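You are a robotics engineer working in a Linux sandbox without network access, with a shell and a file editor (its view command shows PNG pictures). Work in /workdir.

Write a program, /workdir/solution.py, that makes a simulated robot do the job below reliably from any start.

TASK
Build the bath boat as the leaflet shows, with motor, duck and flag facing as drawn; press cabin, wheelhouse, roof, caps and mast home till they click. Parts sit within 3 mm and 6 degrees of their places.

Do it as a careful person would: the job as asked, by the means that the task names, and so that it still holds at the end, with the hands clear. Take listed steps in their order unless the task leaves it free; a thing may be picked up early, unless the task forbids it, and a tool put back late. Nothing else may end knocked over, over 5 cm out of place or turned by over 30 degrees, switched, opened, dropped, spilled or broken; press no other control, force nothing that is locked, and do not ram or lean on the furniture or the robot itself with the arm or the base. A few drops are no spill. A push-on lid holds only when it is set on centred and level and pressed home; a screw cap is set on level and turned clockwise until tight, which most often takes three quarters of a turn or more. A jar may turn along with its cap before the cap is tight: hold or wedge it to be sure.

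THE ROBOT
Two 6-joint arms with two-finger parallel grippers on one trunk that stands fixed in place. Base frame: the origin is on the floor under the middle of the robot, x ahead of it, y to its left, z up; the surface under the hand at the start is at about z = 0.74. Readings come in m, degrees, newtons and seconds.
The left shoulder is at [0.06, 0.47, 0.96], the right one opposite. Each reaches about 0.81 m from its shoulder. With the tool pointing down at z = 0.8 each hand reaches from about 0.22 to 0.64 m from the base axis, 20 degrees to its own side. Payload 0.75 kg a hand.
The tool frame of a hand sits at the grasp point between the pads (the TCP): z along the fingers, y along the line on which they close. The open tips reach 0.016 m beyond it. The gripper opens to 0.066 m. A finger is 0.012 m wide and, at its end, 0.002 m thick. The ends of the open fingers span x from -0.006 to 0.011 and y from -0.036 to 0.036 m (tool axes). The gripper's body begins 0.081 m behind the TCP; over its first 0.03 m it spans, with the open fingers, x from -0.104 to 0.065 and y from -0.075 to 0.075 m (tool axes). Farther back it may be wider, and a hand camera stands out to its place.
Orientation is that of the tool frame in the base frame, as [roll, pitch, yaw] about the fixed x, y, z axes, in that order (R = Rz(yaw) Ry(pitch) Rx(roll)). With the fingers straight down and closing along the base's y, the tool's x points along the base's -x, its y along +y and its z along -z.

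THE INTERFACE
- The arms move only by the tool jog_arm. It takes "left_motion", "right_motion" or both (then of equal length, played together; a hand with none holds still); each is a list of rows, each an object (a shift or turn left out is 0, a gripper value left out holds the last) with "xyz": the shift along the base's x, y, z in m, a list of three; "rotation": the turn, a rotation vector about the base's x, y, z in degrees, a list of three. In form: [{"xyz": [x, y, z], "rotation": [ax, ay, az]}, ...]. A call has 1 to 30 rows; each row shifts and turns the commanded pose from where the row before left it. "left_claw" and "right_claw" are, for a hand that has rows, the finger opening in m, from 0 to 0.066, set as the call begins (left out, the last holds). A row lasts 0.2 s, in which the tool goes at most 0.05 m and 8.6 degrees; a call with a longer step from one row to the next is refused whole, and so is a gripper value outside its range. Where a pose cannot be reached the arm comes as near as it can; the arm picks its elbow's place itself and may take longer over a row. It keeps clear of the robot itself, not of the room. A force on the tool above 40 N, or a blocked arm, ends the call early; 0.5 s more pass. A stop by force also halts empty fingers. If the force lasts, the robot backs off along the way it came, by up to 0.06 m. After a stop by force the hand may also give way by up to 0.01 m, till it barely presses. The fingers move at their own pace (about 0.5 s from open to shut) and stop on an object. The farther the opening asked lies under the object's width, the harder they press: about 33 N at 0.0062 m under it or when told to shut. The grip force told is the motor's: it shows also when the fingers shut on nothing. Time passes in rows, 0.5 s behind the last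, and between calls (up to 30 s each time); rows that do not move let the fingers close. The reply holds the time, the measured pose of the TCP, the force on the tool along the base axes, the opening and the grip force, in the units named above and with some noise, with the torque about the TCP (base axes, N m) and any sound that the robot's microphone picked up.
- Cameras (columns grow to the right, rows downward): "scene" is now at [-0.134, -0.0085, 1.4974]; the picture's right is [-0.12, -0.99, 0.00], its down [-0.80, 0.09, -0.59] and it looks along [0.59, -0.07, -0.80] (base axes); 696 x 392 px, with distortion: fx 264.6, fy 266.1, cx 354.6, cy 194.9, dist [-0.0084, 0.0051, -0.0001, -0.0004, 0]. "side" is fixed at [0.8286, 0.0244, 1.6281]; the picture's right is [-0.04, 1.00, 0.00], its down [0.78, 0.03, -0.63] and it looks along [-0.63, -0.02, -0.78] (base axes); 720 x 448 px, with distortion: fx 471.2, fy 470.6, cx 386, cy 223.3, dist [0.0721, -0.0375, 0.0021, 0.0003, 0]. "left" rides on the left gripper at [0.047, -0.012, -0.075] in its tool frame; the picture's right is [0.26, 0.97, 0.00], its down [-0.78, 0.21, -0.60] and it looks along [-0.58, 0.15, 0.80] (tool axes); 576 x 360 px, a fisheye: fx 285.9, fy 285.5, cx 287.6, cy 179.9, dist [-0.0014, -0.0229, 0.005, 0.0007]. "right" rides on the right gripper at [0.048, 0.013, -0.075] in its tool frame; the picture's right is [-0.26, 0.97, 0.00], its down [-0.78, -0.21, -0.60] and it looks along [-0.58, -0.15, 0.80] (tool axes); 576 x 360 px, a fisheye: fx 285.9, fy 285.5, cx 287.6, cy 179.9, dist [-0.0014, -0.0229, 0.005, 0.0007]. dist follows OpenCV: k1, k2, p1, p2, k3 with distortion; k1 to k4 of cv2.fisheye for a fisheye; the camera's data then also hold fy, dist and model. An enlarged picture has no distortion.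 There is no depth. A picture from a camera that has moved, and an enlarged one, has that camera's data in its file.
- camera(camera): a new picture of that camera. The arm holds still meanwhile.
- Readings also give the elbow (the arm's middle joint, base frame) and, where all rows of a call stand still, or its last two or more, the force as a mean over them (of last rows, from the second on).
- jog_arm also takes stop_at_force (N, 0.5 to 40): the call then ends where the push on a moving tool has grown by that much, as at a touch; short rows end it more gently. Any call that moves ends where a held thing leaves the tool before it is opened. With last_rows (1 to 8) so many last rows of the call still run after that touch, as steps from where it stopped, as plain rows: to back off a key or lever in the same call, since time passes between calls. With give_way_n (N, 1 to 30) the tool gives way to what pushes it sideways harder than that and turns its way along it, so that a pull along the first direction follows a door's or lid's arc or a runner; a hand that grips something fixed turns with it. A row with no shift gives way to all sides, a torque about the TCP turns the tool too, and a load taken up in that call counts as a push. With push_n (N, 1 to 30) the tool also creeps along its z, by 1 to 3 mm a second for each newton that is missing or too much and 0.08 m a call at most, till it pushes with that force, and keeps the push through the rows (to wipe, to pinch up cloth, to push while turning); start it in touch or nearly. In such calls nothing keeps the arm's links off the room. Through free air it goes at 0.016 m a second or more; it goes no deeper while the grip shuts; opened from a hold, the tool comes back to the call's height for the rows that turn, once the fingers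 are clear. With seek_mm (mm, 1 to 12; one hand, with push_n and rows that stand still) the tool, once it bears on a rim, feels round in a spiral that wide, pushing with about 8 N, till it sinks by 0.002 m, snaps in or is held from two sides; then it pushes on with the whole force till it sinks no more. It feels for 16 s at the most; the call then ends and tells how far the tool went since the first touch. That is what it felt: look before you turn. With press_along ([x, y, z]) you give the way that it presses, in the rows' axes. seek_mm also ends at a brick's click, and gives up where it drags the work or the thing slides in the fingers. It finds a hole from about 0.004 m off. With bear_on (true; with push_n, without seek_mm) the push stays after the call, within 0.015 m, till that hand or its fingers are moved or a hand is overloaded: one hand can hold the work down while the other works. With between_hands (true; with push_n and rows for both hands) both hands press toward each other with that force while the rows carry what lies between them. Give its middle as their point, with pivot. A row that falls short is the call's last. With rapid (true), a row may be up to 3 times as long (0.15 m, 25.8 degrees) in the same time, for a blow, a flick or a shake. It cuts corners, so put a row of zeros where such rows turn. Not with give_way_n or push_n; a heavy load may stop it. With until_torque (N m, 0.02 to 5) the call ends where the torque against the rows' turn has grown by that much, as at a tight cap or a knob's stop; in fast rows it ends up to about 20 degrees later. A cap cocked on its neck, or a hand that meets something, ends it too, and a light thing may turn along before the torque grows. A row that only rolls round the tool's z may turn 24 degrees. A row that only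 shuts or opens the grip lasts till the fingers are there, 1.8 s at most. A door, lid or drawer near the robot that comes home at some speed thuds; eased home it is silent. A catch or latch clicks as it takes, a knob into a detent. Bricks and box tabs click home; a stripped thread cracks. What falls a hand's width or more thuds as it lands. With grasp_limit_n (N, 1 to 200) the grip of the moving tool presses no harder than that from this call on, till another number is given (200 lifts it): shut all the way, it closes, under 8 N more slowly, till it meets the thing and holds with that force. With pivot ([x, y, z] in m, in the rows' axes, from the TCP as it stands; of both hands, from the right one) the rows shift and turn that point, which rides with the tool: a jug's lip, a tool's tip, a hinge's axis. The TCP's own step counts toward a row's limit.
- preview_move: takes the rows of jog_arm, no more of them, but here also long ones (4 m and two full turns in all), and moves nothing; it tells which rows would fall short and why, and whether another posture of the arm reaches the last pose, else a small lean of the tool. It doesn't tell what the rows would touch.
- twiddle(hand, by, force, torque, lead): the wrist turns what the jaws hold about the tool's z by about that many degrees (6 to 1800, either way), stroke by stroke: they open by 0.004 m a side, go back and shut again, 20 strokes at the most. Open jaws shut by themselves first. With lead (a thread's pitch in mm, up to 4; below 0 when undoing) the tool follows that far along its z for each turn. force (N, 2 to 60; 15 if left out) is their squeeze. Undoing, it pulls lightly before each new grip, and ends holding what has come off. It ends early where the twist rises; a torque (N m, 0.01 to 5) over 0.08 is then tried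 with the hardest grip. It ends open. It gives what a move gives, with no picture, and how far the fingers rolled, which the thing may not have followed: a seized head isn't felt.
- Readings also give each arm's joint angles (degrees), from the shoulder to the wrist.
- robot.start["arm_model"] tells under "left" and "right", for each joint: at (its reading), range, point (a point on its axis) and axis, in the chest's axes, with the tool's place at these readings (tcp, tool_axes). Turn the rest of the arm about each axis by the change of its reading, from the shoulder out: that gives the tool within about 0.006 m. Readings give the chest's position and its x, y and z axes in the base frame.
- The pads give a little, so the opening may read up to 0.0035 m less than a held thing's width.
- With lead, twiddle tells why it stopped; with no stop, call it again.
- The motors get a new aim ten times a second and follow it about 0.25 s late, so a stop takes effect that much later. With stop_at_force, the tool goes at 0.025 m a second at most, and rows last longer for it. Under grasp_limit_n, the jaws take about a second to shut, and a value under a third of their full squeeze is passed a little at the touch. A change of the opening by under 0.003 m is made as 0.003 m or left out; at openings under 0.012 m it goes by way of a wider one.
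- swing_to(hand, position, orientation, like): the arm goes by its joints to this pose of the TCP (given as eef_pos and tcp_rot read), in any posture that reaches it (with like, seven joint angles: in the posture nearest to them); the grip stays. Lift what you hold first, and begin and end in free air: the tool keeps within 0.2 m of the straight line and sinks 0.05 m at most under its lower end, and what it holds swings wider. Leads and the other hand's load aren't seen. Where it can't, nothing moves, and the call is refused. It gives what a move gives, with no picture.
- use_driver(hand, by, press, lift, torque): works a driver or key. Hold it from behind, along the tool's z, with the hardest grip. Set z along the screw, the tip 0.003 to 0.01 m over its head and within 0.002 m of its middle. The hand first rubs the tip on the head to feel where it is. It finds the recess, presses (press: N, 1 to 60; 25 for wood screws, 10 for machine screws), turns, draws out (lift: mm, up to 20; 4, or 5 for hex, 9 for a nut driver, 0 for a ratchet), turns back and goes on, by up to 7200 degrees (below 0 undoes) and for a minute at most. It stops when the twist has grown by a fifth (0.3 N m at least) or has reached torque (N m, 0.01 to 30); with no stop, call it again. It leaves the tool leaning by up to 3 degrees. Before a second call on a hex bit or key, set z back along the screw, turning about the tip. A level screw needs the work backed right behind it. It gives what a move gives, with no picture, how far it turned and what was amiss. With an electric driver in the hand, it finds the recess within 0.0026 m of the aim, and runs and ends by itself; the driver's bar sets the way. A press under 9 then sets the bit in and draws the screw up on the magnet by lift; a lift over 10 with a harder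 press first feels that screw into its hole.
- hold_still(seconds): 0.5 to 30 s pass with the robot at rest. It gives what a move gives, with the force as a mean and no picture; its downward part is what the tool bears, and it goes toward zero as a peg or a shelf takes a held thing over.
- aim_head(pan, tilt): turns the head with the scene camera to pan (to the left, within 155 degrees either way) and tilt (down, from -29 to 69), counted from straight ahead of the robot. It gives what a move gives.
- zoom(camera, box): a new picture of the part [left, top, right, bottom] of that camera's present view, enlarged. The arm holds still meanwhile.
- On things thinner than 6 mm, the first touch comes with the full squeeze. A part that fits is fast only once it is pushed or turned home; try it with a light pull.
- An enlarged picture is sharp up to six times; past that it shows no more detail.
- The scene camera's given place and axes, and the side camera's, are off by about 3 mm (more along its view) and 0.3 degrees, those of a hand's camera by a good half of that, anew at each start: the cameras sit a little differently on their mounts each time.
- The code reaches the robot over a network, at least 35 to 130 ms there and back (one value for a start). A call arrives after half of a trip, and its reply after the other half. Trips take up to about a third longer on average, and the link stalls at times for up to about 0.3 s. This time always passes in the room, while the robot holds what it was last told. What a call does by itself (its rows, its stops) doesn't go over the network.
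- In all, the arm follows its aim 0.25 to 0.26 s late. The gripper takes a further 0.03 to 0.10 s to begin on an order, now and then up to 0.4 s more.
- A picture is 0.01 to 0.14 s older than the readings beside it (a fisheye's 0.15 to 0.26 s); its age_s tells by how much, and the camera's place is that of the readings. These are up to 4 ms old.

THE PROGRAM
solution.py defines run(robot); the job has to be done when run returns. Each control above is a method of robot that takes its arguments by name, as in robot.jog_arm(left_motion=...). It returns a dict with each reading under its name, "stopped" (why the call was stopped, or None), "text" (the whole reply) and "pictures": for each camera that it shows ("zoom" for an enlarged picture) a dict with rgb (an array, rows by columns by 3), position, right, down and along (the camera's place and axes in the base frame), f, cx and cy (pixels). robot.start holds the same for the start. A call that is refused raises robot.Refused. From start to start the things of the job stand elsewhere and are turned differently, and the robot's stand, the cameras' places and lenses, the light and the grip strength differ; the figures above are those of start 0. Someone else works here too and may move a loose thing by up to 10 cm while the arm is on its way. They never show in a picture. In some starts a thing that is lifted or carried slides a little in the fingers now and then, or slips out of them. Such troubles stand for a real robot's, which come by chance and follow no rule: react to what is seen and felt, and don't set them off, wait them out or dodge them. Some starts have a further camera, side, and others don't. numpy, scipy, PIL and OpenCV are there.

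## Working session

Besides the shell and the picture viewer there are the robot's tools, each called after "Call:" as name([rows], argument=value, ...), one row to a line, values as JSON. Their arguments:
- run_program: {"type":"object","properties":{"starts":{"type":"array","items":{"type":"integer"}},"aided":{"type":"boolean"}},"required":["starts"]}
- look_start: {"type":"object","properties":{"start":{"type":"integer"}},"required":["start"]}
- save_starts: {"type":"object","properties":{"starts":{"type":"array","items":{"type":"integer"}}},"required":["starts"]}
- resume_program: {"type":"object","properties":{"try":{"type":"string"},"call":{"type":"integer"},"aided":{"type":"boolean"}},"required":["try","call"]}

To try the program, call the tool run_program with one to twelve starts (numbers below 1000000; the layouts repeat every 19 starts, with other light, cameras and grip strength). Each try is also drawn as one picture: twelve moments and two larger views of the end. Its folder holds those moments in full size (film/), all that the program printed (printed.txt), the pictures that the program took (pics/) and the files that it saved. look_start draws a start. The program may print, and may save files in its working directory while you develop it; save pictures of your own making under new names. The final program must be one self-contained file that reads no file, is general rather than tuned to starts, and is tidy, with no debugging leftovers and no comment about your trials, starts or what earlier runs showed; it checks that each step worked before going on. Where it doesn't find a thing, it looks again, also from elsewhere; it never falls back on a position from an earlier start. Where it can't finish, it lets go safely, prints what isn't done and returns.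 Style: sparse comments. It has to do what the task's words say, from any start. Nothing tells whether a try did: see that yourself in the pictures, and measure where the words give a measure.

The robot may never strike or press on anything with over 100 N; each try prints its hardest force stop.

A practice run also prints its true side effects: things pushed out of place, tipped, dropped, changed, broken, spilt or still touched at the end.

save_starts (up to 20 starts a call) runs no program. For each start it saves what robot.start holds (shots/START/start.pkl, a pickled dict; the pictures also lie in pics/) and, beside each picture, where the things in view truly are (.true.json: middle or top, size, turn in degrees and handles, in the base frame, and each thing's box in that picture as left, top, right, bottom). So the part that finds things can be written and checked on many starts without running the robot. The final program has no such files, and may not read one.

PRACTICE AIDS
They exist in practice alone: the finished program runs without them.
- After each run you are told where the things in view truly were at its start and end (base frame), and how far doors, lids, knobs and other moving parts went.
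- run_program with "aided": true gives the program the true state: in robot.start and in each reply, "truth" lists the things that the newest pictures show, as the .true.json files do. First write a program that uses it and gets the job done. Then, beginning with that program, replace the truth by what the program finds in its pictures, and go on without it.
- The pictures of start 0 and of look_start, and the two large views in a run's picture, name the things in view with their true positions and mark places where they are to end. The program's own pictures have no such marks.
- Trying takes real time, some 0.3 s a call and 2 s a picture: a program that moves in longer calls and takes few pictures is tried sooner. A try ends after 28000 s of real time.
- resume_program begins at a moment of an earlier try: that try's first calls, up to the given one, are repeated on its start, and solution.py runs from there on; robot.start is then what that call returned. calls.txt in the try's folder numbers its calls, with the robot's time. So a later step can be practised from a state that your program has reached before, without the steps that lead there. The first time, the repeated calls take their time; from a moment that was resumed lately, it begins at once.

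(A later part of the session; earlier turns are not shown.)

```bash
cd /workdir; cat src/a_math.py src/b_shape.py src/c_colour.py src/c_parts.py
```

```text
import copy
import functools
import itertools
import math

import cv2
import numpy as np
from scipy.linalg import block_diag
from scipy.ndimage import gaussian_filter
from scipy.spatial import ConvexHull, Delaunay, cKDTree
from scipy.spatial.transform import Rotation

MM = 0.001
DEG = math.pi / 180
EX, EY, EZ = np.eye(3)


def unit(v):
    v = np.asarray(v, float)
    return v / np.maximum(np.linalg.norm(v, axis=-1, keepdims=True), 1e-12)


def rot(v):
    return cv2.Rodrigues(np.asarray(v, float).reshape(3, 1).copy())[0]


def rotvec(R):
    return Rotation.from_matrix(R).as_rotvec()


def rx(a):
    c, s = math.cos(a), math.sin(a)
    return np.array([[1, 0, 0], [0, c, -s], [0, s, c]])


def ry(a):
    c, s = math.cos(a), math.sin(a)
    return np.array([[c, 0, s], [0, 1, 0], [-s, 0, c]])


def rz(a):
    c, s = math.cos(a), math.sin(a)
    return np.array([[c, -s, 0], [s, c, 0], [0, 0, 1]])


def pose(p=(0, 0, 0), R=None):
    T = np.eye(4)
    T[:3, 3] = p
    if R is not None:
        T[:3, :3] = R
    return T


def inv(T):
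    return pose(-T[:3, :3].T @ T[:3, 3], T[:3, :3].T)


def apply(T, P):
    return P @ T[:3, :3].T + T[:3, 3]


def shifted(T, d):
    return pose(T[:3, 3] + d, T[:3, :3])


def gap(A, B):
    """Shift and turn that take pose A to pose B."""
    return np.r_[B[:3, 3] - A[:3, 3], rotvec(B[:3, :3] @ A[:3, :3].T)]


def moved(T, d):
    return pose(T[:3, 3] + d[:3], rot(d[3:]) @ T[:3, :3])


def norm(v):
    return float(np.linalg.norm(v))


def angle(a, b):
    return math.acos(float(np.clip(unit(a) @ unit(b), -1, 1)))


def wrap(a):
    return (a + math.pi) % (2 * math.pi) - math.pi


def heading(T):
    return math.atan2(T[1, 0], T[0, 0])


def align(a, b):
    """Smallest rotation that takes direction a to direction b."""
    axis = np.cross(unit(a), unit(b))
    if norm(axis) < 1e-9:
        axis = np.cross(a, EX if abs(unit(a)[0]) < 0.9 else EY)
    return rot(unit(axis) * angle(a, b))


def skew(v):
    return np.array([[0, -v[2], v[1]], [v[2], 0, -v[0]], [-v[1], v[0], 0]])


# ---------------------------------------------------------------- shapes (drawn in mm)

BLUE, GREEN, RED, WHITE, BROWN, YELLOW, ORANGE, BLACK, STEEL, NAVY, WOOD, GREY, HAND, ANY = range(14)


def rect(x0, x1, y0, y1):
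    return np.array([[x0, y0], [x1, y0], [x1, y1], [x0, y1]], float)


def square(half, x=0.0, y=0.0):
    return rect(x - half, x + half, y - half, y + half)


def circle(r, x=0.0, y=0.0, n=32):
    a = np.arange(n) * 2 * math.pi / n
    r = r * (1 + (math.pi / n) ** 2 / 3)
    return np.c_[x + r * np.cos(a), y + r * np.sin(a)]


def level(outline, z):
    return np.c_[outline, np.full(len(outline), float(z))]


class Shape:
    """A surface of flat quadrilaterals, with the creases and colours a camera sees of it."""

    def __init__(self):
        self.corners, self.colours, self.keys = [], [], []

    def face(self, points, colour, key=None):
        self.corners.append([points[min(i, len(points) - 1)] for i in range(4)])
        self.colours.append(colour)
        self.keys.append(key)

    def loft(self, rings, colour, T=None, smooth=False):
        rings = [apply(T, r) for r in rings] if T is not None else rings
        n, first = len(rings[0]), len(self.keys)
        for k, (a, b) in enumerate(zip(rings, rings[1:])):
            for i in range(n):
                j = (i + 1) % n
                tint = colour(k, i) if callable(colour) else colour
                flat = n < 12 or abs(np.cross(a[1] - a[0], a[2] - a[0]) @ (b[0] - a[0])) < 1e-9
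                self.face([a[i], a[j], b[j], b[i]], tint,
                          (first, tint) if smooth else None if flat else (first, k, tint))
        return self

    def cover(self, outline, z, colour, holes=(), up=True, T=None):
        points = np.vstack([outline, *holes])
        for corners in Delaunay(points).simplices:
            mid = tuple(points[corners].mean(0))
            if all(cv2.pointPolygonTest(h.astype(np.float32), mid, False) < 0 for h in holes):
                P = level(points[corners], z)[::1 if up else -1]
                self.face(P if T is None else apply(T, P), colour)
        return self

    def prism(self, sections, colour, T=None):
        self.loft([level(o, z) for o, z in sections], colour, T)
        self.cover(*sections[0], colour, up=False, T=T)
        return self.cover(*sections[-1], colour, T=T)

    def box(self, x0, x1, y0, y1, z0, z1, colour, T=None):
        return self.prism([(rect(x0, x1, y0, y1), z0), (rect(x0, x1, y0, y1), z1)], colour, T)

    def lathe(self, profile, colour, T=None, smooth=False, n=32):
        return self.loft([level(circle(r, n=n), z) for r, z in profile], colour, T, smooth)

    def done(self):
        raw = np.array(self.corners, float)
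        normals = np.cross(raw[:, 2] - raw[:, 0], raw[:, 3] - raw[:, 1])
        self.areas = np.linalg.norm(normals, axis=1) / 2 * MM * MM
        self.normals = unit(normals)
        self.colours = np.array(self.colours)
        planes = np.round(np.c_[self.normals * 50, (self.normals * raw[:, 0]).sum(1) * 5 + 0.013])
        names = {}
        self.patches = np.array([names.setdefault(key or (*plane, c), len(names))
                                 for key, plane, c in zip(self.keys, planes.tolist(), self.colours)])
        _, self.firsts, index = np.unique(np.round(raw.reshape(-1, 3), 3), axis=0,
                                          return_index=True, return_inverse=True)
        self.points = raw.reshape(-1, 3)[self.firsts] * MM
        self.quads = index.reshape(-1, 4)
        self.offsets = (self.normals * self.points[self.quads[:, 0]]).sum(1)
        sides = {}
        for f, quad in enumerate(self.quads.tolist()):
            for a, b in zip(quad, quad[1:] + quad[:1]):
                if a != b:
                    sides.setdefault((min(a, b), max(a, b)), []).append(f)
        self.edges = np.array([(*ends, faces[i], faces[min(i + 1, len(faces) - 1)])
                               for ends, faces in sides.items() for i in range(0, len(faces), 2)])
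        f, g = self.edges[:, 2:].T
        self.creased = (self.patches[f] != self.patches[g]) | (f == g)
        self.low, self.high = self.points.min(0), self.points.max(0)
        self.middle = (self.low + self.high) / 2
        self.radius = float(np.linalg.norm(self.points - self.middle, axis=1).max())
        self.convex = self.points[ConvexHull(self.points).vertices]
        return self


def middle(shape, T):
    return apply(T, shape.middle)


# ---------------------------------------------------------------- colours

# Red, green, blue in plain light; log gloss; spread of brightness; share in deep shade.
PAINTS = {
    BLUE: (59, 101, 161, -3.6, 0.45, 0.4), GREEN: (68, 129, 61, -4.1, 0.45, 0.35),
    RED: (155, 37, 24, -4.2, 0.5, 0.5), WHITE: (202, 183, 160, -3.6, 0.5, 0.3),
    BROWN: (124, 77, 53, -4.8, 0.45, 0.2), YELLOW: (177, 127, 9, -4.3, 0.45, 0.5),
    ORANGE: (191, 96, 20, -4.0, 0.42, 0.5), BLACK: (46, 41, 37, -5.0, 0.8, 0.25),
    STEEL: (125, 115, 105, -3.6, 0.9, 0.15), NAVY: (38, 57, 73, -4.8, 0.45, 0.3),
    WOOD: (168, 122, 78, -5.5, 0.45, 0.12), GREY: (126, 116, 106, -3.9, 0.42, 0.12),
    HAND: (34, 29, 24, -6.5, 0.65, 0.45)}
BINS = 48
PAINT_WEIGHT = 0.15


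def exposure_gain(rgb):
    r, g, b = rgb[::7, ::7].reshape(-1, 3).T + 1.0
    wood = (r > 1.1 * g) & (r < 1.6 * g) & (g > 1.3 * b) & (g < 1.9 * b) & (g > 70)
    return float(np.clip(130 / np.percentile(g[wood], 70), 0.55, 1.4)) if wood.mean() > 0.1 else 1.0


def colour_bin(rgb):
    i = (np.sqrt(np.clip(rgb, 0, 255) / 255) * (BINS - 1) + 0.5).astype(np.int32)
    return (i[..., 0] * BINS + i[..., 1]) * BINS + i[..., 2]


@functools.lru_cache(None)
def colour_odds():
    """For each paint and pixel colour: log odds of that paint against the usual background."""
    chance = np.random.default_rng(1)
    n, u = chance.normal(size=(60000, 6)), chance.random((60000, 3))
    density = []
    for *rgb, gloss, wide, deep in PAINTS.values():
        shade = np.clip(1 - u[:, 0] / deep, 0, 1)
        warm = 0.6 * deep * u[:, 1] ** 3 + 0.4 * shade * u[:, 2] + 0.11 * n[:, 4]
        light = np.exp((wide * n[:, 0] - 3.5 * shade ** 2)[:, None] + 0.055 * n[:, 1:4] + np.outer(warm, [1, 0, -1.15]))
        glare = np.outer(np.exp(np.minimum(gloss + 1.3 * n[:, 5], -0.3)), [1.2, 1, 0.85])
        seen = 255 * np.minimum(((np.array(rgb) / 255) ** 2.2 + glare) * light, 1) ** (1 / 2.2)
        counts = np.bincount(colour_bin(seen), minlength=BINS ** 3).reshape(BINS, BINS, BINS) / len(n)
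        density.append((0.9 * gaussian_filter(counts, 0.7) + 0.1 * gaussian_filter(counts, 2.0)).ravel() + 1e-7)
    density = np.array(density)
    density[STEEL] += 0.25 * (density[WOOD] - density[STEEL])
    usual = 0.3 * density[WOOD] + 0.3 * density[GREY] + 0.4 * density.mean(0) + 1e-6
    odds = np.clip(np.log(density / usual), -4, 2.5)
    return np.vstack([odds, np.zeros(BINS ** 3)]).astype(np.float32)


def colour_agreement(view, line, colours):
    """How well the paints expected on the two sides suit an edge at each place of these lines."""
    bins = colour_bin(view.sample(view.smooth, line))
    odds = colour_odds()
    before, after = bins[:, :-6], bins[:, 6:]
    a, b = colours.T[:, :, None]
    right = odds[a, before] + odds[b, after]
    spill = np.where(a == b, 0, np.maximum(odds[a, after] - odds[b, after], 0)
                     + np.maximum(odds[b, before] - odds[a, before], 0))
    return 0.12 + 0.88 / (1 + np.exp(-1.2 * (np.minimum(right, 1.0) + 2.0 - 1.3 * spill)))


# ---------------------------------------------------------------- the kit

def hull_shape():
    half = [(-80, -42), (55.4, -42), (85.5, -35), (110.5, -19)]
    outline = np.array(half + [(125.4, 0)] + [(x, -y) for x, y in half[::-1]])
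    pockets = [rect(-47.1, -13.1, -13, 13), circle(12, 18.2)]
    s = Shape().loft([level(outline, 0), level(outline, 30)], BLUE)
    s.cover(outline, 30, BLUE, pockets).cover(outline, 0, BLUE, up=False)
    for pocket in pockets:
        s.loft([level(pocket, 30), level(pocket, 14)], BLUE).cover(pocket, 14, BLUE)
    for x, y in itertools.product((-56.9, 40.9), (-21.7, 21.7)):
        s.prism([(square(2.95, x, y), 30), (square(2.95, x, y), 34.2), (square(1.5, x, y), 37.3)], BLUE)
    s.lathe([(7.7, 30), (7.7, 45.9), (4.4, 45.9), (4.4, 30), (0, 30)], BLUE, pose([90.6, 0, 0]))
    for y in ((-32.1, -26.2), (26.2, 32.1)):
        s.box(-125.7, -80, *y, 12.8, 31.1, BLUE)
        for foot, tip in (((-125.7, -116.2), (-125.7, -119)), ((-108.9, -99.5), (-106.1, -99.5))):
            s.prism([(rect(*foot, *y), 31.1), (rect(*foot, *y), 40.1), (rect(*tip, *y), 45.3)], BLUE)
    rail = outline + 0.55 * unit(outline - np.c_[np.minimum(outline[:, 0], 70), np.zeros(9)])
    rail[[0, -1], 0] += 1.5
    for a, b in zip(rail, rail[1:]):
        s.lathe([(1.2, 0), (1.2, norm(b - a))], WHITE, pose([*a, 22.3], align(EZ, np.r_[b - a, 0])), n=12)
    return s


def motor_shape():
    body = rect(-16, 16, -12, 12)
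    gear = circle(1, n=24) * np.where(np.arange(24) % 2, 5.0, 6.5)[:, None] - [7.8, 0]
    s = Shape().prism([(rect(-14.5, 14.5, -10.5, 10.5), 0), (body, 3), (body, 30)], GREEN)
    return s.loft([level(gear, 30), level(gear, 32.3), level(0 * gear - [7.8, 0], 32.3)], WHITE)


def ballast_shape():
    return Shape().lathe([(0, 0), (9.5, 0), (11, 1.5), (11, 28.6), (9.5, 30.1), (0, 30.1)], STEEL)


def wheel_shape():
    s = Shape().lathe([(5.5, -19), (5.5, 19)], RED, n=16)
    for T in (None, pose(R=rx(math.pi))):
        s.lathe([(0, 19.1), (27, 19.1), (27, 22), (0, 22)], RED, T, n=40)
        s.lathe([(3, 22), (3, 34.5), (2.4, 35), (0, 35)], STEEL, T, n=16)
    for k in range(8):
        s.box(4, 26, -1, 1, -19.1, 19.1, RED, pose(R=rz(k * 45 * DEG)))
    return s


def cabin_shape():
    outer, inner = rect(-55, 55, -28, 28), rect(-52.3, 52.3, -25.3, 25.3)
    s = Shape().loft([level(inner, 23), level(inner, 0), level(outer, 0), level(outer, 26)], WHITE)
    s.cover(outer, 26, WHITE).cover(inner, 23, WHITE, up=False)
    for x in (-40, -10):
        s.lathe([(3.9, 26), (3.9, 78), (2.8, 79.2), (0, 79.2)], WHITE, pose([x, 0, 0]), n=20)
    for x, side in itertools.product(range(-40, 41, 20), (1, -1)):
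        s.lathe([(5, 0), (0, 0)], NAVY, pose([x, side * 28.2, 13], rx(-side * 90 * DEG)), n=16)
    return s


def deck_shape():
    corners = np.repeat([[52, 23], [-52, 23], [-52, -23], [52, -23]], 5, 0)
    a = (np.arange(20) // 5 + np.arange(20) % 5 / 4) * 90 * DEG
    outline = corners + 6 * np.c_[np.cos(a), np.sin(a)]
    holes = [circle(4.5, x, n=20) for x in (-40, -10)]
    s = Shape().loft([level(outline, 0), level(outline, 8)], BROWN, smooth=True)
    s.cover(outline, 8, BROWN, holes).cover(outline, 0, BROWN, holes, up=False)
    for hole in holes:
        s.loft([level(hole, 8), level(hole, 0)], BROWN)
    s.prism([(square(14, 30.7), 8), (square(14, 30.7), 11.7), (square(12.3, 30.7), 13.5)], BROWN)
    return s.lathe([(3, 13.5), (3, 20.8), (1.7, 22), (0, 22)], BROWN, pose([30.7, 0, 0]), n=16)


def duck_shape():
    s = Shape().lathe([(0, 9), (3.4, 9), (3.4, 1), (4.4, 0), (8.3, 0), (8.3, 1)], YELLOW, n=24)
    s.lathe([(8.3, 1), (8.3, 8.5), (7.9, 12), (5.5, 14.6), (4, 15)], YELLOW, smooth=True, n=24)
    s.lathe([(4, 14.5), (6.6, 16.5), (7.1, 19), (6.6, 21.6), (4.2, 24.4)], YELLOW, smooth=True, n=24)
    s.lathe([(0, 24.4), (5.3, 24.4), (5.3, 27), (0, 27)], WHITE, n=24)
    for y in (-3.6, 3.6):
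        s.lathe([(0, -1), (0.8, -0.5), (0.8, 0.5), (0, 1)], BLACK, pose([5.7, y, 21.2]), smooth=True, n=8)
    return s.box(5, 11.5, -2.8, 2.8, 17.2, 19.3, ORANGE)


def wheelhouse_shape():
    s = Shape()
    for low, high in ((0, 16), (36.2, 42)):
        s.loft([level(square(a), z) for a, z in ((14.4, low), (17, low), (17, high), (14.4, high), (14.4, low))], WHITE)
    for k in range(4):
        s.box(13.1, 17, 13.1, 17, 16, 36.2, WHITE, pose(R=rz(k * 90 * DEG)))
    return s


def roof_shape():
    s = Shape().prism([(square(20), 6.4), (square(20), 13.8), (square(18.8), 15)], RED)
    return s.prism([(square(12.5), 0), (square(14), 2), (square(14), 6.4)], RED)


def funnel_shape():
    profile = [(5.5, 0), (11, 0), (11, 12.8), (11, 23.2), (11, 36), (5.5, 36), (4.6, 35), (4.6, 1), (5.5, 0)]
    return Shape().lathe(profile, lambda k, _: RED if k == 2 else BLACK)


def cap_shape():
    profile = [(0, 9.5), (4.2, 9.5), (4.2, 1), (5.2, 0), (12, 0), (12, 11.9), (11, 13), (8, 13), (0, 13)]
    return Shape().lathe(profile, lambda k, _: BLACK if k == 7 else ORANGE)


def ring_shape():
    profile = [(13 + 4.85 * math.cos(a), 5 + 4.85 * math.sin(a)) for a in np.arange(17) * 22.5 * DEG]
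    return Shape().lathe(profile, lambda _, i: WHITE if i % 9 < 3 else ORANGE, smooth=True, n=36)


def mast_shape():
    flag = np.array([[-3.6, 70.4], [-3.6, 90], [-28.1, 80]])
    s = Shape().lathe([(0, 0), (2.6, 0), (3.9, 1.2), (3.9, 38), (8.5, 38), (8.5, 52), (3.9, 52),
                       (3.9, 91.4), (3.3, 92), (0, 92)], WHITE, n=20)
    return s.prism([(flag, -0.3), (flag, 0.3)], GREEN, pose(R=rx(90 * DEG)))


def board_shape(rails):
    s = Shape().box(-135, 135, -125, 125, 0, 8, GREY)
    if rails:
        return s.box(50, 100, 88, 92, 8, 14, GREY).box(50, 100, 48, 52, 8, 14, GREY)
    return s.lathe([(8.5, 8), (8.5, 24), (4.5, 24), (4.5, 8)], GREY, pose([93, -86, 0]), n=16)


def tray_shape():
    s = Shape().box(-130, 130, -84, 84, 0, 8, WHITE)
    for y in (-63, -21, 21, 63):
        s.box(-103, -72, y - 7, y + 7, 8, 20, ANY)
    return s


def leaflet_shape():
    return Shape().prism([(rect(0, 3, -210, 210), z) for z in range(0, 298, 27)], WHITE, pose([0, 0, 1.5], ry(30 * DEG)))


# A finger's sections: z, then from and to along the tool's x, and outward from its pad.
FINGER = np.array([(-81, -12, 30, 6, 27), (-61, -22, 31, 6, 28), (-56, -24, 32.5, 6, 28), (-51, -23, 28.5, 6, 28),
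                   (-46, -22, 23.5, 6, 28), (-41, -21.2, 20.2, 5.5, 27), (-25, -15.6, 17.0, 3.96, 19.86),
                   (16, -1.2, 8.85, 0, 1.55)])


def finger_shape(side):
    s = Shape().prism([(rect(a, b, *sorted((side * c, side * d))), z) for z, a, b, c, d in FINGER], HAND).done()
    s.edges = s.edges[s.points[s.edges[:, :2], 2].min(1) > -0.026]
    s.creased = np.zeros(len(s.edges), bool)
    return s


def slab(profile, y0, y1):
    """A block of the hand, from its outline in the tool's x and z."""
    outline = np.array(profile, float)
    outline = outline[ConvexHull(outline).vertices]
    return Shape().prism([(outline, -y1), (outline, -y0)], HAND, pose(R=rx(90 * DEG))).done()


FINGERS = {side: finger_shape(side) for side in (1, -1)}
HOUSING = [slab([(-27, -81), (40, -81), (46, -108), (-32, -108)], -77, 77),
           slab([(-36, -108), (24, -108), (30, -210), (-30, -210)], -30, 30),
           slab([(-102, -97), (-112, -121), (-72, -143), (-33, -136), (-33, -120)], -24, 24)]
LENS = {side: slab([(57, -68), (67, -84), (48, -100), (38, -84)], -13 * side - 14, -13 * side + 14) for side in (1, -1)}
TABLE_TOP = Shape().box(0, 1200, -1000, 1000, 700, 739, WOOD).done()
UNSEEN = Shape().box(178, 800, -800, 800, 700, 860, ANY).done()
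STAND = Shape().box(-240, 178, -605, 605, 600, 835, HAND).done()


def tipped(lean, side=0):
    """The direction, in a part's own axes, that points down when it lies so."""
    return rz(side * DEG) @ np.array([math.sin(lean * DEG), 0, -math.cos(lean * DEG)])


def about(point, R):
    return pose(np.multiply(point, MM), R) @ pose(np.multiply(point, -MM))


class Grip:
    """Where the fingertips pinch a part, along which line, and how wide it is there."""

    def __init__(self, point, axis, width, builds=True, cost=0.0):
        self.point, self.axis, self.width = np.multiply(point, MM), np.array(axis, float), width * MM
        self.builds, self.cost = builds, cost


def all_round(z, width, **more):
    return [Grip([0, 0, z], rz(a * DEG) @ EY, width, **more) for a in range(0, 180, 15)]


def both_ways(z, along_x, along_y, **more):
    return [Grip([0, 0, z], EX, along_x, **more), Grip([0, 0, z], EY, along_y, **more)]


class Kind:
    """rests: how it can lie, best way first. folds: turns about z in which it looks the same, and in which it fits.

    twins: turns after which it looks nearly the same."""

    def __init__(self, name, shape, paint, grips=(), rests=((0, 0),), folds=(1, 1), flips=False, twins=()):
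        self.name, self.shape, self.paint, self.grips = name, shape.done(), paint, grips
        self.rests = [tipped(*rest) for rest in rests]
        self.folds, self.twins, self.rolls = folds[0], twins, len(grips) >= 12
        self.fits = [pose(R=rz(2 * math.pi * k / folds[1])) for k in range(folds[1])]
        if flips:
            self.fits += [S @ about(self.shape.middle / MM, rx(math.pi)) for S in self.fits]


def spins(*degrees):
    return [pose(R=rz(a * DEG)) for a in degrees]


SIDES = [(90, a) for a in range(0, 360, 90)]
HULL = Kind("hull", hull_shape(), BLUE,
            [Grip([-2.4, 0, 24], EX, 21.4)] + [Grip([18.2, y, 24], EY, 32, cost=0.5) for y in (-26, 26)])
MOTOR = Kind("motor", motor_shape(), GREEN, both_ways(21.5, 32, 24) + both_ways(16, 32, 24, builds=False),
             [(0, 0), *SIDES, (180, 0)],
             twins=[about([0, 0, 15], ry(a * 90 * DEG) @ rz(b * math.pi)) for a in range(4) for b in (0, 1)][1:])
BALLAST = Kind("ballast", ballast_shape(), STEEL,
               all_round(21.5, 22) + all_round(8.5, 22) + all_round(15, 22, builds=False),
               [(0, 0), (90, 0)], (24, 24), True)
WHEEL = Kind("paddle wheel", wheel_shape(), RED,
             [Grip(rz(a * DEG) @ [19.5, 0, 0], EZ, 44) for a in range(0, 360, 15)]
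             + all_round(29, 6, builds=False) + all_round(-29, 6, builds=False),
             [(90, 0), (90, 22), (26, 0), (26, 22)], (8, 24), True, spins(15, 30))
CABIN = Kind("cabin", cabin_shape(), WHITE,
             [Grip([0, 0, 14], EY, 56)] + [Grip([-25, 0, z], EX, 37.8, builds=False) for z in (40, 52)],
             [(0, 0), (90, 90), (90, 270)], twins=spins(180))
DECK = Kind("deck", deck_shape(), BROWN, [Grip([x, 0, 5], EY, 58, cost=abs(x) / 20) for x in (0, -20, 20)]
            + [Grip([30.7, 0, 19.3], rz(a * DEG) @ EX, 6, builds=False) for a in (0, -25, 25)],
            twins=spins(180))
DUCK = Kind("duck", duck_shape(), YELLOW, all_round(6, 16.6) + all_round(9, 16.6, builds=False),
            [(0, 0)] + [(97, a) for a in range(60, 301, 60)], twins=spins(*range(30, 360, 30)))
WHEELHOUSE = Kind("wheelhouse", wheelhouse_shape(), WHITE, both_ways(10, 34, 34), [(0, 0), (90, 0), (180, 0)], (4, 4),
                  twins=[about([0, 0, 21], rx(math.pi))])
ROOF = Kind("roof", roof_shape(), RED, both_ways(10.5, 40, 40), [(0, 0), (90, 0), (180, 0)], (4, 4))
FUNNEL = Kind("funnel", funnel_shape(), BLACK, all_round(22, 22) + all_round(14, 22), [(0, 0), (90, 0)], (24, 24), True)
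CAP = Kind("cap", cap_shape(), ORANGE, all_round(6, 24) + all_round(9, 24, cost=0.3),
           [(0, 0), (90, 0), (180, 0)], (24, 24))
RING = Kind("life ring", ring_shape(), ORANGE, all_round(5, 35.7) + all_round(6.3, 35.7, cost=1.0), [(0, 0)], (4, 24), True, spins(30, 60))
MAST = Kind("mast", mast_shape(), WHITE,
            all_round(45, 17) + [grip for z in (27, 61) for grip in all_round(z, 7.8, builds=False, cost=1.0)],
            [(90, a) for a in (80, 110, 250, 280)], twins=spins(*range(40, 360, 40)))
BOARDS = [Kind("board", board_shape(rails), GREY) for rails in (True, False)]
TRAY = Kind("cable tray", tray_shape(), WHITE)
LEAFLET = Kind("leaflet", leaflet_shape(), WHITE)


class Seat:
    """Where a part belongs on its mate, from how far above that it engages, and whether it clicks."""

    def __init__(self, kind, mate, place, entry, clicks=False, R=None):
        self.kind, self.mate, self.local = kind, mate, pose(np.multiply(place, MM), R)
        self.entry, self.clicks = entry * MM, clicks


STEPS = [Seat(MOTOR, HULL, (-30.1, 0, 14), 16), Seat(BALLAST, HULL, (18.2, 0, 14), 16),
         Seat(WHEEL, HULL, (-112.5, 0, 34.1), 14, R=rx(90 * DEG)), Seat(CABIN, HULL, (-8, 0, 30), 8, True),
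         Seat(DECK, CABIN, (0, 0, 26), 53), Seat(DUCK, DECK, (30.7, 0, 13.5), 8.5),
         Seat(WHEELHOUSE, DECK, (30.7, 0, 8), 6, True), Seat(ROOF, WHEELHOUSE, (0, 0, 35.6), 6.4, True),
         Seat(FUNNEL, CABIN, (-40, 0, 34), 45), Seat(FUNNEL, CABIN, (-10, 0, 34), 45),
         Seat(CAP, CABIN, (-40, 0, 70), 9.2, True), Seat(CAP, CABIN, (-10, 0, 70), 9.2, True),
         Seat(RING, HULL, (90.6, 0, 30), 16), Seat(MAST, HULL, (90.6, 0, 30), 16, True)]
```

```bash
cd /workdir; cat src/k_kin.py src/l_belief.py src/m_plan.py
```

```text
# ---------------------------------------------------------------- the arms' geometry

class Kinematics:
    """Closed-form model of one arm: waist, shoulder, elbow and a three-axis wrist."""

    def __init__(self, model, chest):
        used = [0, 1, 3, 4, 5, 6]
        points = np.array(model["point"])[used]
        self.shoulder = points[1] + np.round(chest, 3)
        side = float(np.sign(model["axis"][0][2]))
        self.signs = np.array([side, 1, 1, side, 1, side])
        limits = np.radians(np.array(model["range"])[used]) * self.signs[:, None]
        self.low, self.high = limits.min(1), limits.max(1)
        upper = points[2] - points[1]
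        self.upper = norm(upper)
        out = rz(side * model["at"][0] * DEG) @ EX
        self.crook = math.atan2(upper @ out, upper[2]) - model["at"][1] * DEG
        self.fore = norm(points[4] - points[2])
        self.hand = norm(np.array(model["tcp"]) - points[4])

    def chain(self, q):
        R0 = rz(q[0])
        R2 = R0 @ ry(q[1] + q[2])
        R3 = R2 @ rz(q[3])
        R = R3 @ ry(q[4]) @ rz(q[5])
        elbow = self.shoulder + self.upper * (R0 @ ry(q[1] + self.crook))[:, 2]
        wrist = elbow + self.fore * R2[:, 2]
        axes = np.array([EZ, R0[:, 1], R0[:, 1], R2[:, 2], R3[:, 1], R[:, 2]])
        points = np.array([self.shoulder, self.shoulder, elbow, wrist, wrist, wrist])
        return pose(wrist + self.hand * R[:, 2], R), axes, points

    def forward(self, q):
        return self.chain(q)[0]

    def jacobian(self, q):
        T, axes, points = self.chain(q)
        return np.vstack([np.cross(axes, T[:3, 3] - points).T, axes.T])

    def solve(self, T):
        """Joint angles for any number of tool poses; out of reach, the elbow is straight."""
        x, y, z = np.moveaxis(T[..., :3, 3] - self.hand * T[..., :3, 2] - self.shoulder, -1, 0)
        c = np.clip((x * x + y * y + z * z - self.upper ** 2 - self.fore ** 2) / (2 * self.upper * self.fore), -1, 1)
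        waist, bend = np.arctan2(y, x), np.arccos(c)
        lean = np.arctan2(np.hypot(x, y), z) - np.arctan2(self.fore * np.sin(bend), self.upper + self.fore * c)
        cw, sw, cp, sp = np.cos(waist), np.sin(waist), np.cos(lean + bend), np.sin(lean + bend)
        forearm = np.stack([cw * cp, sw * cp, -sp, -sw, cw, 0 * c, cw * sp, sw * sp, cp], -1)
        W = forearm.reshape(*c.shape, 3, 3) @ T[..., :3, :3]
        way = np.where(W[..., 0, 2] < -0.3 * np.abs(W[..., 1, 2]), -1, 1)
        return np.stack([waist, lean - self.crook, bend + self.crook, np.arctan2(way * W[..., 1, 2], way * W[..., 0, 2]),
                         way * np.arccos(W[..., 2, 2].clip(-1, 1)), np.arctan2(way * W[..., 2, 1], -way * W[..., 2, 0])], -1)

    def nearest(self, T, near):
        q = self.solve(T)
        other = q + [0, 0, 0, math.pi, -2 * q[4], math.pi]
        return min((near + wrap(v - near) for v in (q, other)), key=lambda v: norm(v - near))


# ---------------------------------------------------------------- what is believed to be where

def lever(p):
    """Takes a motion (shift of the origin, turn) to the same motion told at the point p."""
    M = np.eye(6)
    M[:3, 3:] = -skew(p)
    return M


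class Belief:
    """A Kalman filter over the errors of all frames: the arms' joints, the cameras and the things."""

    def __init__(self):
        self.frames, self.P = [], np.zeros((0, 0))

    def add(self, frame, doubt):
        self.frames.append(frame)
        self.P = block_diag(self.P, doubt)
        return slice(len(self.P) - 6, len(self.P))

    def shift(self, x):
        for frame in self.frames:
            frame.correct(x[frame.slot])

    def observe(self, H, residual, spread):
        gain = self.P @ H.T @ np.linalg.inv(H @ self.P @ H.T + np.diag(np.square(spread)))
        self.shift(gain @ residual)
        self.narrow(gain @ H @ self.P)

    def absorb(self, H, doubt, fit, final=True):
        gain = self.P @ H.T @ np.linalg.inv(doubt)
        self.shift(gain @ fit.change)
        if final:
            self.narrow(gain @ (doubt - np.linalg.inv(fit.information + np.linalg.inv(doubt))) @ gain.T)

    def narrow(self, gained):
        self.P -= (gained + gained.T) / 2


class Frame:
    """A pose within its parent, whose error is a shift of its pivot and a turn about that, in the parent's axes."""

    def __init__(self, belief, local, doubt, parent=None, pivot=(0, 0, 0)):
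        self.belief, self.local, self.parent, self.pivot = belief, local, parent, np.array(pivot, float)
        self.slot = belief.add(self, doubt)

    @property
    def T(self):
        return self.parent.T @ self.local if self.parent else self.local

    def own_jacobian(self):
        R = self.parent.T[:3, :3] if self.parent else np.eye(3)
        return lever(-apply(self.T, self.pivot)) @ block_diag(R, R)

    def jacobian(self):
        J = self.parent.jacobian() if self.parent else np.zeros((6, len(self.belief.P)))
        J[:, self.slot] = self.own_jacobian()
        return J

    def correct(self, error):
        p = apply(self.local, self.pivot)
        self.local = pose(p + error[:3], rot(error[3:])) @ pose(-p) @ self.local

    def relative_to(self, other):
        return lever(apply(self.T, self.pivot)) @ (self.jacobian() - (other.jacobian() if other else 0))

    def loosen(self, doubt):
        self.belief.P[self.slot, self.slot] += doubt

    def reset(self, T, doubt, parent=None):
        self.parent, self.local = parent, inv(parent.T) @ T if parent else T
        P = self.belief.P
        P[self.slot], P[:, self.slot] = 0, 0
        self.loosen(doubt)

    def hand_over(self, parent):
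        T, J = self.T, self.jacobian() - (parent.jacobian() if parent else 0)
        self.parent, self.local = parent, inv(parent.T) @ T if parent else T
        A = np.eye(len(self.belief.P))
        A[self.slot] = np.linalg.solve(self.own_jacobian(), J)
        self.belief.P = A @ self.belief.P @ A.T


class Tool(Frame):
    """A hand's true pose: the joint readings plus an offset each, on a base that stands a little off."""

    def __init__(self, belief, kin):
        self.kin, self.q, self.offsets = kin, np.zeros(6), np.zeros(6)
        base = Frame(belief, np.eye(4), doubts(2, 2, 0.5, 1), pivot=kin.shoulder)
        super().__init__(belief, np.eye(4), np.diag(np.square(np.array([1, 1.2, 1.5, 2.5, 2.5, 2.5]) * DEG)), base)

    def read(self, q):
        self.loosen(np.eye(6) * (0.035 * DEG) ** 2 * norm(q - self.q) / (30 * DEG))
        self.q = q
        self.local = self.kin.forward(q + self.offsets)

    def own_jacobian(self):
        _, axes, points = self.kin.chain(self.q + self.offsets)
        axes, points = axes @ self.parent.T[:3, :3].T, apply(self.parent.T, points)
        return np.vstack([np.cross(points, axes).T, axes.T])

    def correct(self, error):
        self.offsets = self.offsets + error
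        self.local = self.kin.forward(self.q + self.offsets)

    def at(self, q):
        return self.parent.T @ self.kin.forward(q + self.offsets)

    def joints_for(self, T):
        return self.kin.solve(inv(self.parent.T) @ T) - self.offsets


class Thing(Frame):
    """known: it is where it is believed to be. placed: it has been seen at all. sure: no twin pose is likelier."""

    def __init__(self, belief, kind):
        super().__init__(belief, np.eye(4), np.eye(6), pivot=kind.shape.middle)
        self.kind, self.shape, self.name = kind, kind.shape, kind.name
        self.known = self.placed = self.sure = self.rested = self.built = False
        self.hunch, self.wrong = None, []

    def loosen(self, doubt):
        axis = self.local[:3, 2] * (self.kind.folds == 24)
        keep = block_diag(np.eye(3), np.eye(3) - np.outer(axis, axis))
        super().loosen(keep @ doubt @ keep)

    @property
    def body(self):
        return self.shape, self.T

    @property
    def middle(self):
        return middle(self.shape, self.T)


# ---------------------------------------------------------------- planning

PINCH = 3.8 * MM
EXTRA_MOVE = 2.5


@functools.lru_cache(None)
def surface(shape, spacing):
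    """Points all over a shape, about so many mm apart."""
    points = []
    for a, b, c, d in shape.points[shape.quads]:
        u, v = (np.linspace(0, 1, int(max(norm(p), norm(q)) / (spacing * MM)) + 2)[:, None]
                for p, q in ((b - a, c - d), (d - a, c - b)))
        points.append(((a + u * (b - a)) + v[:, None] * ((d + u * (c - d)) - (a + u * (b - a)))).reshape(-1, 3))
    points = np.vstack(points)
    return points[np.unique(np.round(points / (0.8 * spacing * MM)), axis=0, return_index=True)[1]]


def finger_points(spacing, z0, z1):
    P = surface(FINGERS[1], spacing)
    P = P[(P[:, 2] > z0 * MM) & (P[:, 2] < z1 * MM)]
    return np.vstack([P, P * [1, -1, 1]]), np.repeat([EY, -EY], len(P), 0)


def placed(T, P, shifts=0):
    """Points of the tool's frame for many tool poses."""
    return (P + shifts) @ T[:, :3, :3].transpose(0, 2, 1) + T[:, None, :3, 3]


TIPS, SHANKS = finger_points(3, -6, 17), finger_points(7, -82, -6)


def housing_points(side):
    return np.vstack([surface(shape, 16) for shape in (*HOUSING, LENS[side])])


class Relief:
    """The height of everything that stands on the table, on a millimetre grid."""
    CORNER = np.array([0.0, -0.8])

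    def __init__(self, bodies):
        self.bodies, self.maps = bodies, {0: np.full((1600, 850), TABLE, np.float32)}
        quads = np.vstack([apply(T, s.points)[s.quads[s.normals @ T[2, :3] > -0.05]] for s, T in bodies])
        corners = np.round((quads[..., :2] - self.CORNER) / MM * 16).astype(np.int32)
        tops = quads[..., 2].max(1)
        for i in np.argsort(tops):
            cv2.fillConvexPoly(self.maps[0], corners[i], tops[i], shift=4)

    def grown(self, mm):
        if mm not in self.maps:
            side = 2 * int(0.7 * mm) + 1
            disc = cv2.getStructuringElement(cv2.MORPH_CROSS, (2 * mm + 2 - side,) * 2)
            self.maps[mm] = cv2.dilate(cv2.dilate(self.maps[0], np.ones((side, side))), disc)
        return self.maps[mm]

    def cells(self, P):
        x, y = ((P[..., k] - self.CORNER[k]) / MM + 0.5 for k in (0, 1))
        return y.astype(int).clip(0, 1599) * 850 + x.astype(int).clip(0, 849)

    def clearance(self, P, *margins):
        """How high each set of points stays over the relief when that is grown sideways by each margin."""
        cells = self.cells(P)
        return [(P[..., 2] - self.grown(mm).take(cells)).min(-1) for mm in margins]

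    def flat_round(self):
        """For each cell, how far level ground reaches on all sides."""
        height = self.maps[0]
        flat = (self.grown(1) - height < 0.002) & (height < BOARD_TOP + 0.002)
        return cv2.distanceTransform(flat.astype(np.uint8), cv2.DIST_L2, 3) * MM


class Grasps:
    """All the ways to pinch a kind of part in which the hand stays clear of it: tool poses in the part's frame."""

    def __init__(self, kind):
        rows = []
        for grip, flip, a, depth in itertools.product(kind.grips, (1, -1), range(0, 360, 10), (12.5, 9.5)):
            y = flip * grip.axis
            z = rot(grip.axis * a * DEG) @ (-EZ if abs(y[2]) < 0.5 else -unit(grip.point))
            R = np.c_[np.cross(y, z), y, z]
            rows.append((pose(grip.point - R @ [PINCH, 0, depth * MM], R), grip.width, grip.builds,
                         grip.cost + 0.25 * (depth > 11), depth * MM))
        T, width, builds, cost, depth = (np.array(column) for column in zip(*rows))
        play = np.minimum(0.005, (0.066 - width) / 2)
        ok = np.array([self.clear(kind, *row) for row in zip(T, width, play)])
        self.T, self.width, self.builds, self.cost, self.depth, self.play = (
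            column[ok] for column in (T, width, builds, cost, depth, play))

    def with_one_more(self, like, T):
        more = copy.copy(self)
        for name, column in vars(self).items():
            setattr(more, name, np.concatenate([column, [T if name == "T" else column[like]]]))
        return more

    @staticmethod
    def clear(kind, T, width, play):
        x, y, z = apply(inv(T), surface(kind.shape, 2.5)).T / MM
        near = (z < 17) & (np.abs(y) > width / MM / 2 + 0.4)
        x0, x1, inner, outer = (np.interp(z[near], FINGER[:, 0], FINGER[:, k]) for k in range(1, 5))
        out = np.abs(y[near]) - width / MM / 2
        touches = (x[near] > x0 - 1) & (x[near] < x1 + 1) & (out > inner + 0.4 + 1.6 * (kind is HULL))
        return z.min() > -60 and not np.any(touches & (out < outer + play / MM + 1))


grasps_of = functools.lru_cache(None)(Grasps)


def beyond(value, start, scale):
    return np.maximum((value - start) / scale, 0) ** 2


def posture_cost(tool, T):
    q, kin = tool.joints_for(T), tool.kin
    bend = q[:, 2] - kin.crook + min(0, tool.offsets[2])
    pitch = np.minimum(np.abs(q[:, 4]), np.abs(q[:, 4] + tool.offsets[4]))
    ok = np.all((q > kin.low + 7 * DEG) & (q < kin.high - 7 * DEG), 1) & (np.abs(q[:, 0]) < 120 * DEG)
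    ok &= (bend > 22 * DEG) & (pitch > 4 * DEG)
    cost = (0.8 * beyond(bend, 45 * DEG, -23 * DEG) + 0.6 * beyond(pitch, 30 * DEG, -15 * DEG) + 0.5 * (q[:, 4] < 0)
            + 0.3 * beyond(np.abs(q[:, 3]), 0, 90 * DEG) + 0.2 * beyond(np.abs(q[:, 5]), 90 * DEG, 90 * DEG))
    return np.where(ok, cost, np.inf)


def room_cost(relief, side, T, width, play):
    """Infinite where the hand would touch something, else the more the tighter it is."""
    wide = (width / 2 + play)[:, None, None]
    tips = np.concatenate([placed(T, TIPS[0], TIPS[1] * w) for w in (wide, width[:, None, None] / 2)], 1)
    tips = relief.clearance(tips, 2, 4, 9)
    shanks = relief.clearance(placed(T, SHANKS[0], SHANKS[1] * wide), 4, 7, 13)
    housing = relief.clearance(placed(T, housing_points(side)), 10, 15, 24)
    tight = [(a < least) | (b < 2 * least) | (c < over) for a, b, c, least, over in
             zip(tips, shanks, housing, (0.0008, 0.001, 0.002), (0.005, 0.009, 0.016))]
    return np.where(tight[0], np.inf, 1.5 * tight[1] + 0.3 * tight[2])


def grasp_costs(arm, grasps, poses, relief, lift=0.03, seated=False, wanted=True):
    """What it costs an arm to hold a part at each of these poses with each grasp."""
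    poses = np.array(poses)
    lean = np.arccos(-(poses[:, 2, :3] @ grasps.T[:, :3, 2].T).clip(-1, 1))
    slope = np.arcsin(np.abs(poses[:, 2, :3] @ grasps.T[:, :3, 1].T).clip(0, 1))
    i, j = np.nonzero((lean < 62 * DEG) & (slope < 28 * DEG) & wanted & (grasps.builds | (not seated)))
    T = poses[i] @ grasps.T[j]
    cost = np.maximum(posture_cost(arm.tool, T), posture_cost(arm.tool, pose(lift * EZ) @ T))
    cost += (5 if seated else 1) * beyond(lean[i, j], 0, 45 * DEG) + beyond(slope[i, j], 0, 20 * DEG) + grasps.cost[j]
    open_ones = np.flatnonzero(np.isfinite(cost))
    for k in np.array_split(open_ones, len(open_ones) // 300 + 1):
        cost[k] += room_cost(relief, arm.side, T[k], grasps.width[j[k]], grasps.play[j[k]])
    table = np.full(lean.shape, np.inf)
    table[i, j] = cost
    return table


class Move:
    def __init__(self, arm, grasps, index, goal, final, cost):
        self.arm, self.index, self.goal, self.final, self.cost = arm, index, goal, final, cost
        self.grasp, self.width = grasps.T[index], grasps.width[index]
        self.opening = self.width + 2 * grasps.play[index]
        self.pinch = np.array([PINCH, 0, grasps.depth[index]])


def plan(arms, kind, start, goals, relief, stops=(), entry=0.0, seated=False, goal_costs=0.0, hold=None, shunned=()):
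    """The first move on the cheapest way from the start to one of the goals, maybe by way of stops, or None.

    hold: the move whose grasp is already made. shunned: moves that went wrong."""
    grasps = grasps_of(kind)
    if hold:
        grasps = grasps.with_one_more(hold.index, inv(hold.arm.held.local))
    n = len(grasps.T)

    def costs(poses, wanted=True, **more):
        wanted = np.broadcast_to(wanted, n * len(arms)).reshape(-1, n)
        return np.hstack([grasp_costs(arm, grasps, poses, relief, wanted=w, **more) for arm, w in zip(arms, wanted)])

    if hold:
        first = np.where(np.arange(n * len(arms)) == n * arms.index(hold.arm) + n - 1, 0, np.inf)
    else:
        first = costs([start])[0]
    if np.isinf(first).all():
        return None
    alike = np.zeros((len(arms), n))
    for move in shunned:
        alike[arms.index(move.arm)] += 1.5 * ((grasps.T[:, :3, :3] * move.grasp[:3, :3]).sum((1, 2)) > 2.6)
    last = costs(goals, True if len(stops) else np.isfinite(first), lift=entry + 0.02, seated=seated)
    tables, places = [last + np.reshape(goal_costs, (-1, 1)) + alike.ravel()], [goals]
    if len(stops):
        between = costs(stops)
        for _ in range(2):
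            tables.append(between + (between + tables[-1].min(0)).min(1)[:, None] + EXTRA_MOVE)
            places.append(stops)
    totals = [table + first + (0 if hold else alike.ravel()) for table in tables]
    k = int(np.argmin([total.min() for total in totals]))
    i, j = np.unravel_index(totals[k].argmin(), totals[k].shape)
    if np.isinf(totals[k][i, j]):
        return None
    move = Move(arms[j // n], grasps, j % n, places[k][i], k == 0, totals[k][i, j])
    move.index = hold.index if hold else move.index
    return move


def levelled(kind, down):
    """The nearest direction that points down when a part lies flat."""
    ways = [EZ, -EZ] + ([unit(down * [1, 1, 0])] if kind.rolls else [EX, -EX, EY, -EY])
    return max(ways, key=lambda way: way @ down)


def resting(shape, down, yaw, spot):
    R = rz(yaw) @ align(down, -EZ)
    return pose([*(spot - R @ shape.middle)[:2], spot[2] - (shape.convex @ R[2]).min()], R)


def free_spots(arms, relief, inside, radius, count=4):
    """Level, open places on the table for setting a part down, some for each arm."""
    P = np.dstack(np.meshgrid(np.arange(0.24, 0.6, 0.01), np.arange(-0.6, 0.6, 0.01), [0.0])).reshape(-1, 3)
    P = P[inside(P)]
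    cells = relief.cells(P)
    P[:, 2] = relief.maps[0].take(cells)
    low = relief.maps[0] < BOARD_TOP + 0.003
    room = cv2.distanceTransform(low.astype(np.uint8), cv2.DIST_L2, 3).take(cells) * MM
    level_enough = relief.flat_round().take(cells) > radius + 0.008
    spots = []
    for arm in arms:
        reach = np.linalg.norm((P - arm.kin.shoulder)[:, :2], axis=1)
        cost = beyond(room - radius, 0.07, -0.035) + beyond(reach, 0.42, 0.08) + beyond(reach, 0.34, -0.08)
        cost[~level_enough | (reach > 0.62)] = np.inf
        for _ in range(count):
            if np.isfinite(cost).any():
                spots.append(P[cost.argmin()])
                cost[np.linalg.norm(P - spots[-1], axis=1) < 0.06] = np.inf
    return spots


def on_hull(seat):
    mate = next((s for s in STEPS if s.kind is seat.mate), None)
    return on_hull(mate) @ seat.local if mate else seat.local


def berths(arms, hull, parts, relief, inside):
    """Poses of the hull on the bare table, with what it costs to build there, best first."""
    grid = itertools.product(np.arange(0.27, 0.46, 0.015), np.arange(-0.12, 0.121, 0.015), range(0, 360, 15))
    poses = np.array([hull] + [pose([x, y, TABLE], rz(a * DEG)) for x, y, a in grid])
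    outline = surface(HULL.shape, 8)
    outline = placed(poses, outline[outline[:, 2] < 0.014] * [1, 1, 0] + 0.004 * EZ)
    near, fair, wide = (c > 0 for c in relief.clearance(outline, 8, 20, 35))
    cost = np.where(near & inside(outline).all(1), 1.5 * ~fair + 0.7 * ~wide, np.inf)
    cost[0] = min(cost[0], 2.2)
    for seat in STEPS:
        part = next(T for kind, T in parts if kind is seat.kind)
        shoulder = min((arm.kin.shoulder for arm in arms), key=lambda p: norm(p - part[:3, 3]))
        wrist = (poses @ on_hull(seat))[:, :3, 3] + (seat.entry + 0.03 + arms[0].kin.hand) * EZ
        cost += beyond(np.linalg.norm(wrist - shoulder, axis=1), 0.545, 0.04) + beyond(wrist[:, 0], 0.29, -0.05)
    cost[1:] += EXTRA_MOVE
    best = np.argsort(cost)[:60]
    best = best[np.isfinite(cost[best])]
    return poses[best], cost[best], best == 0
```

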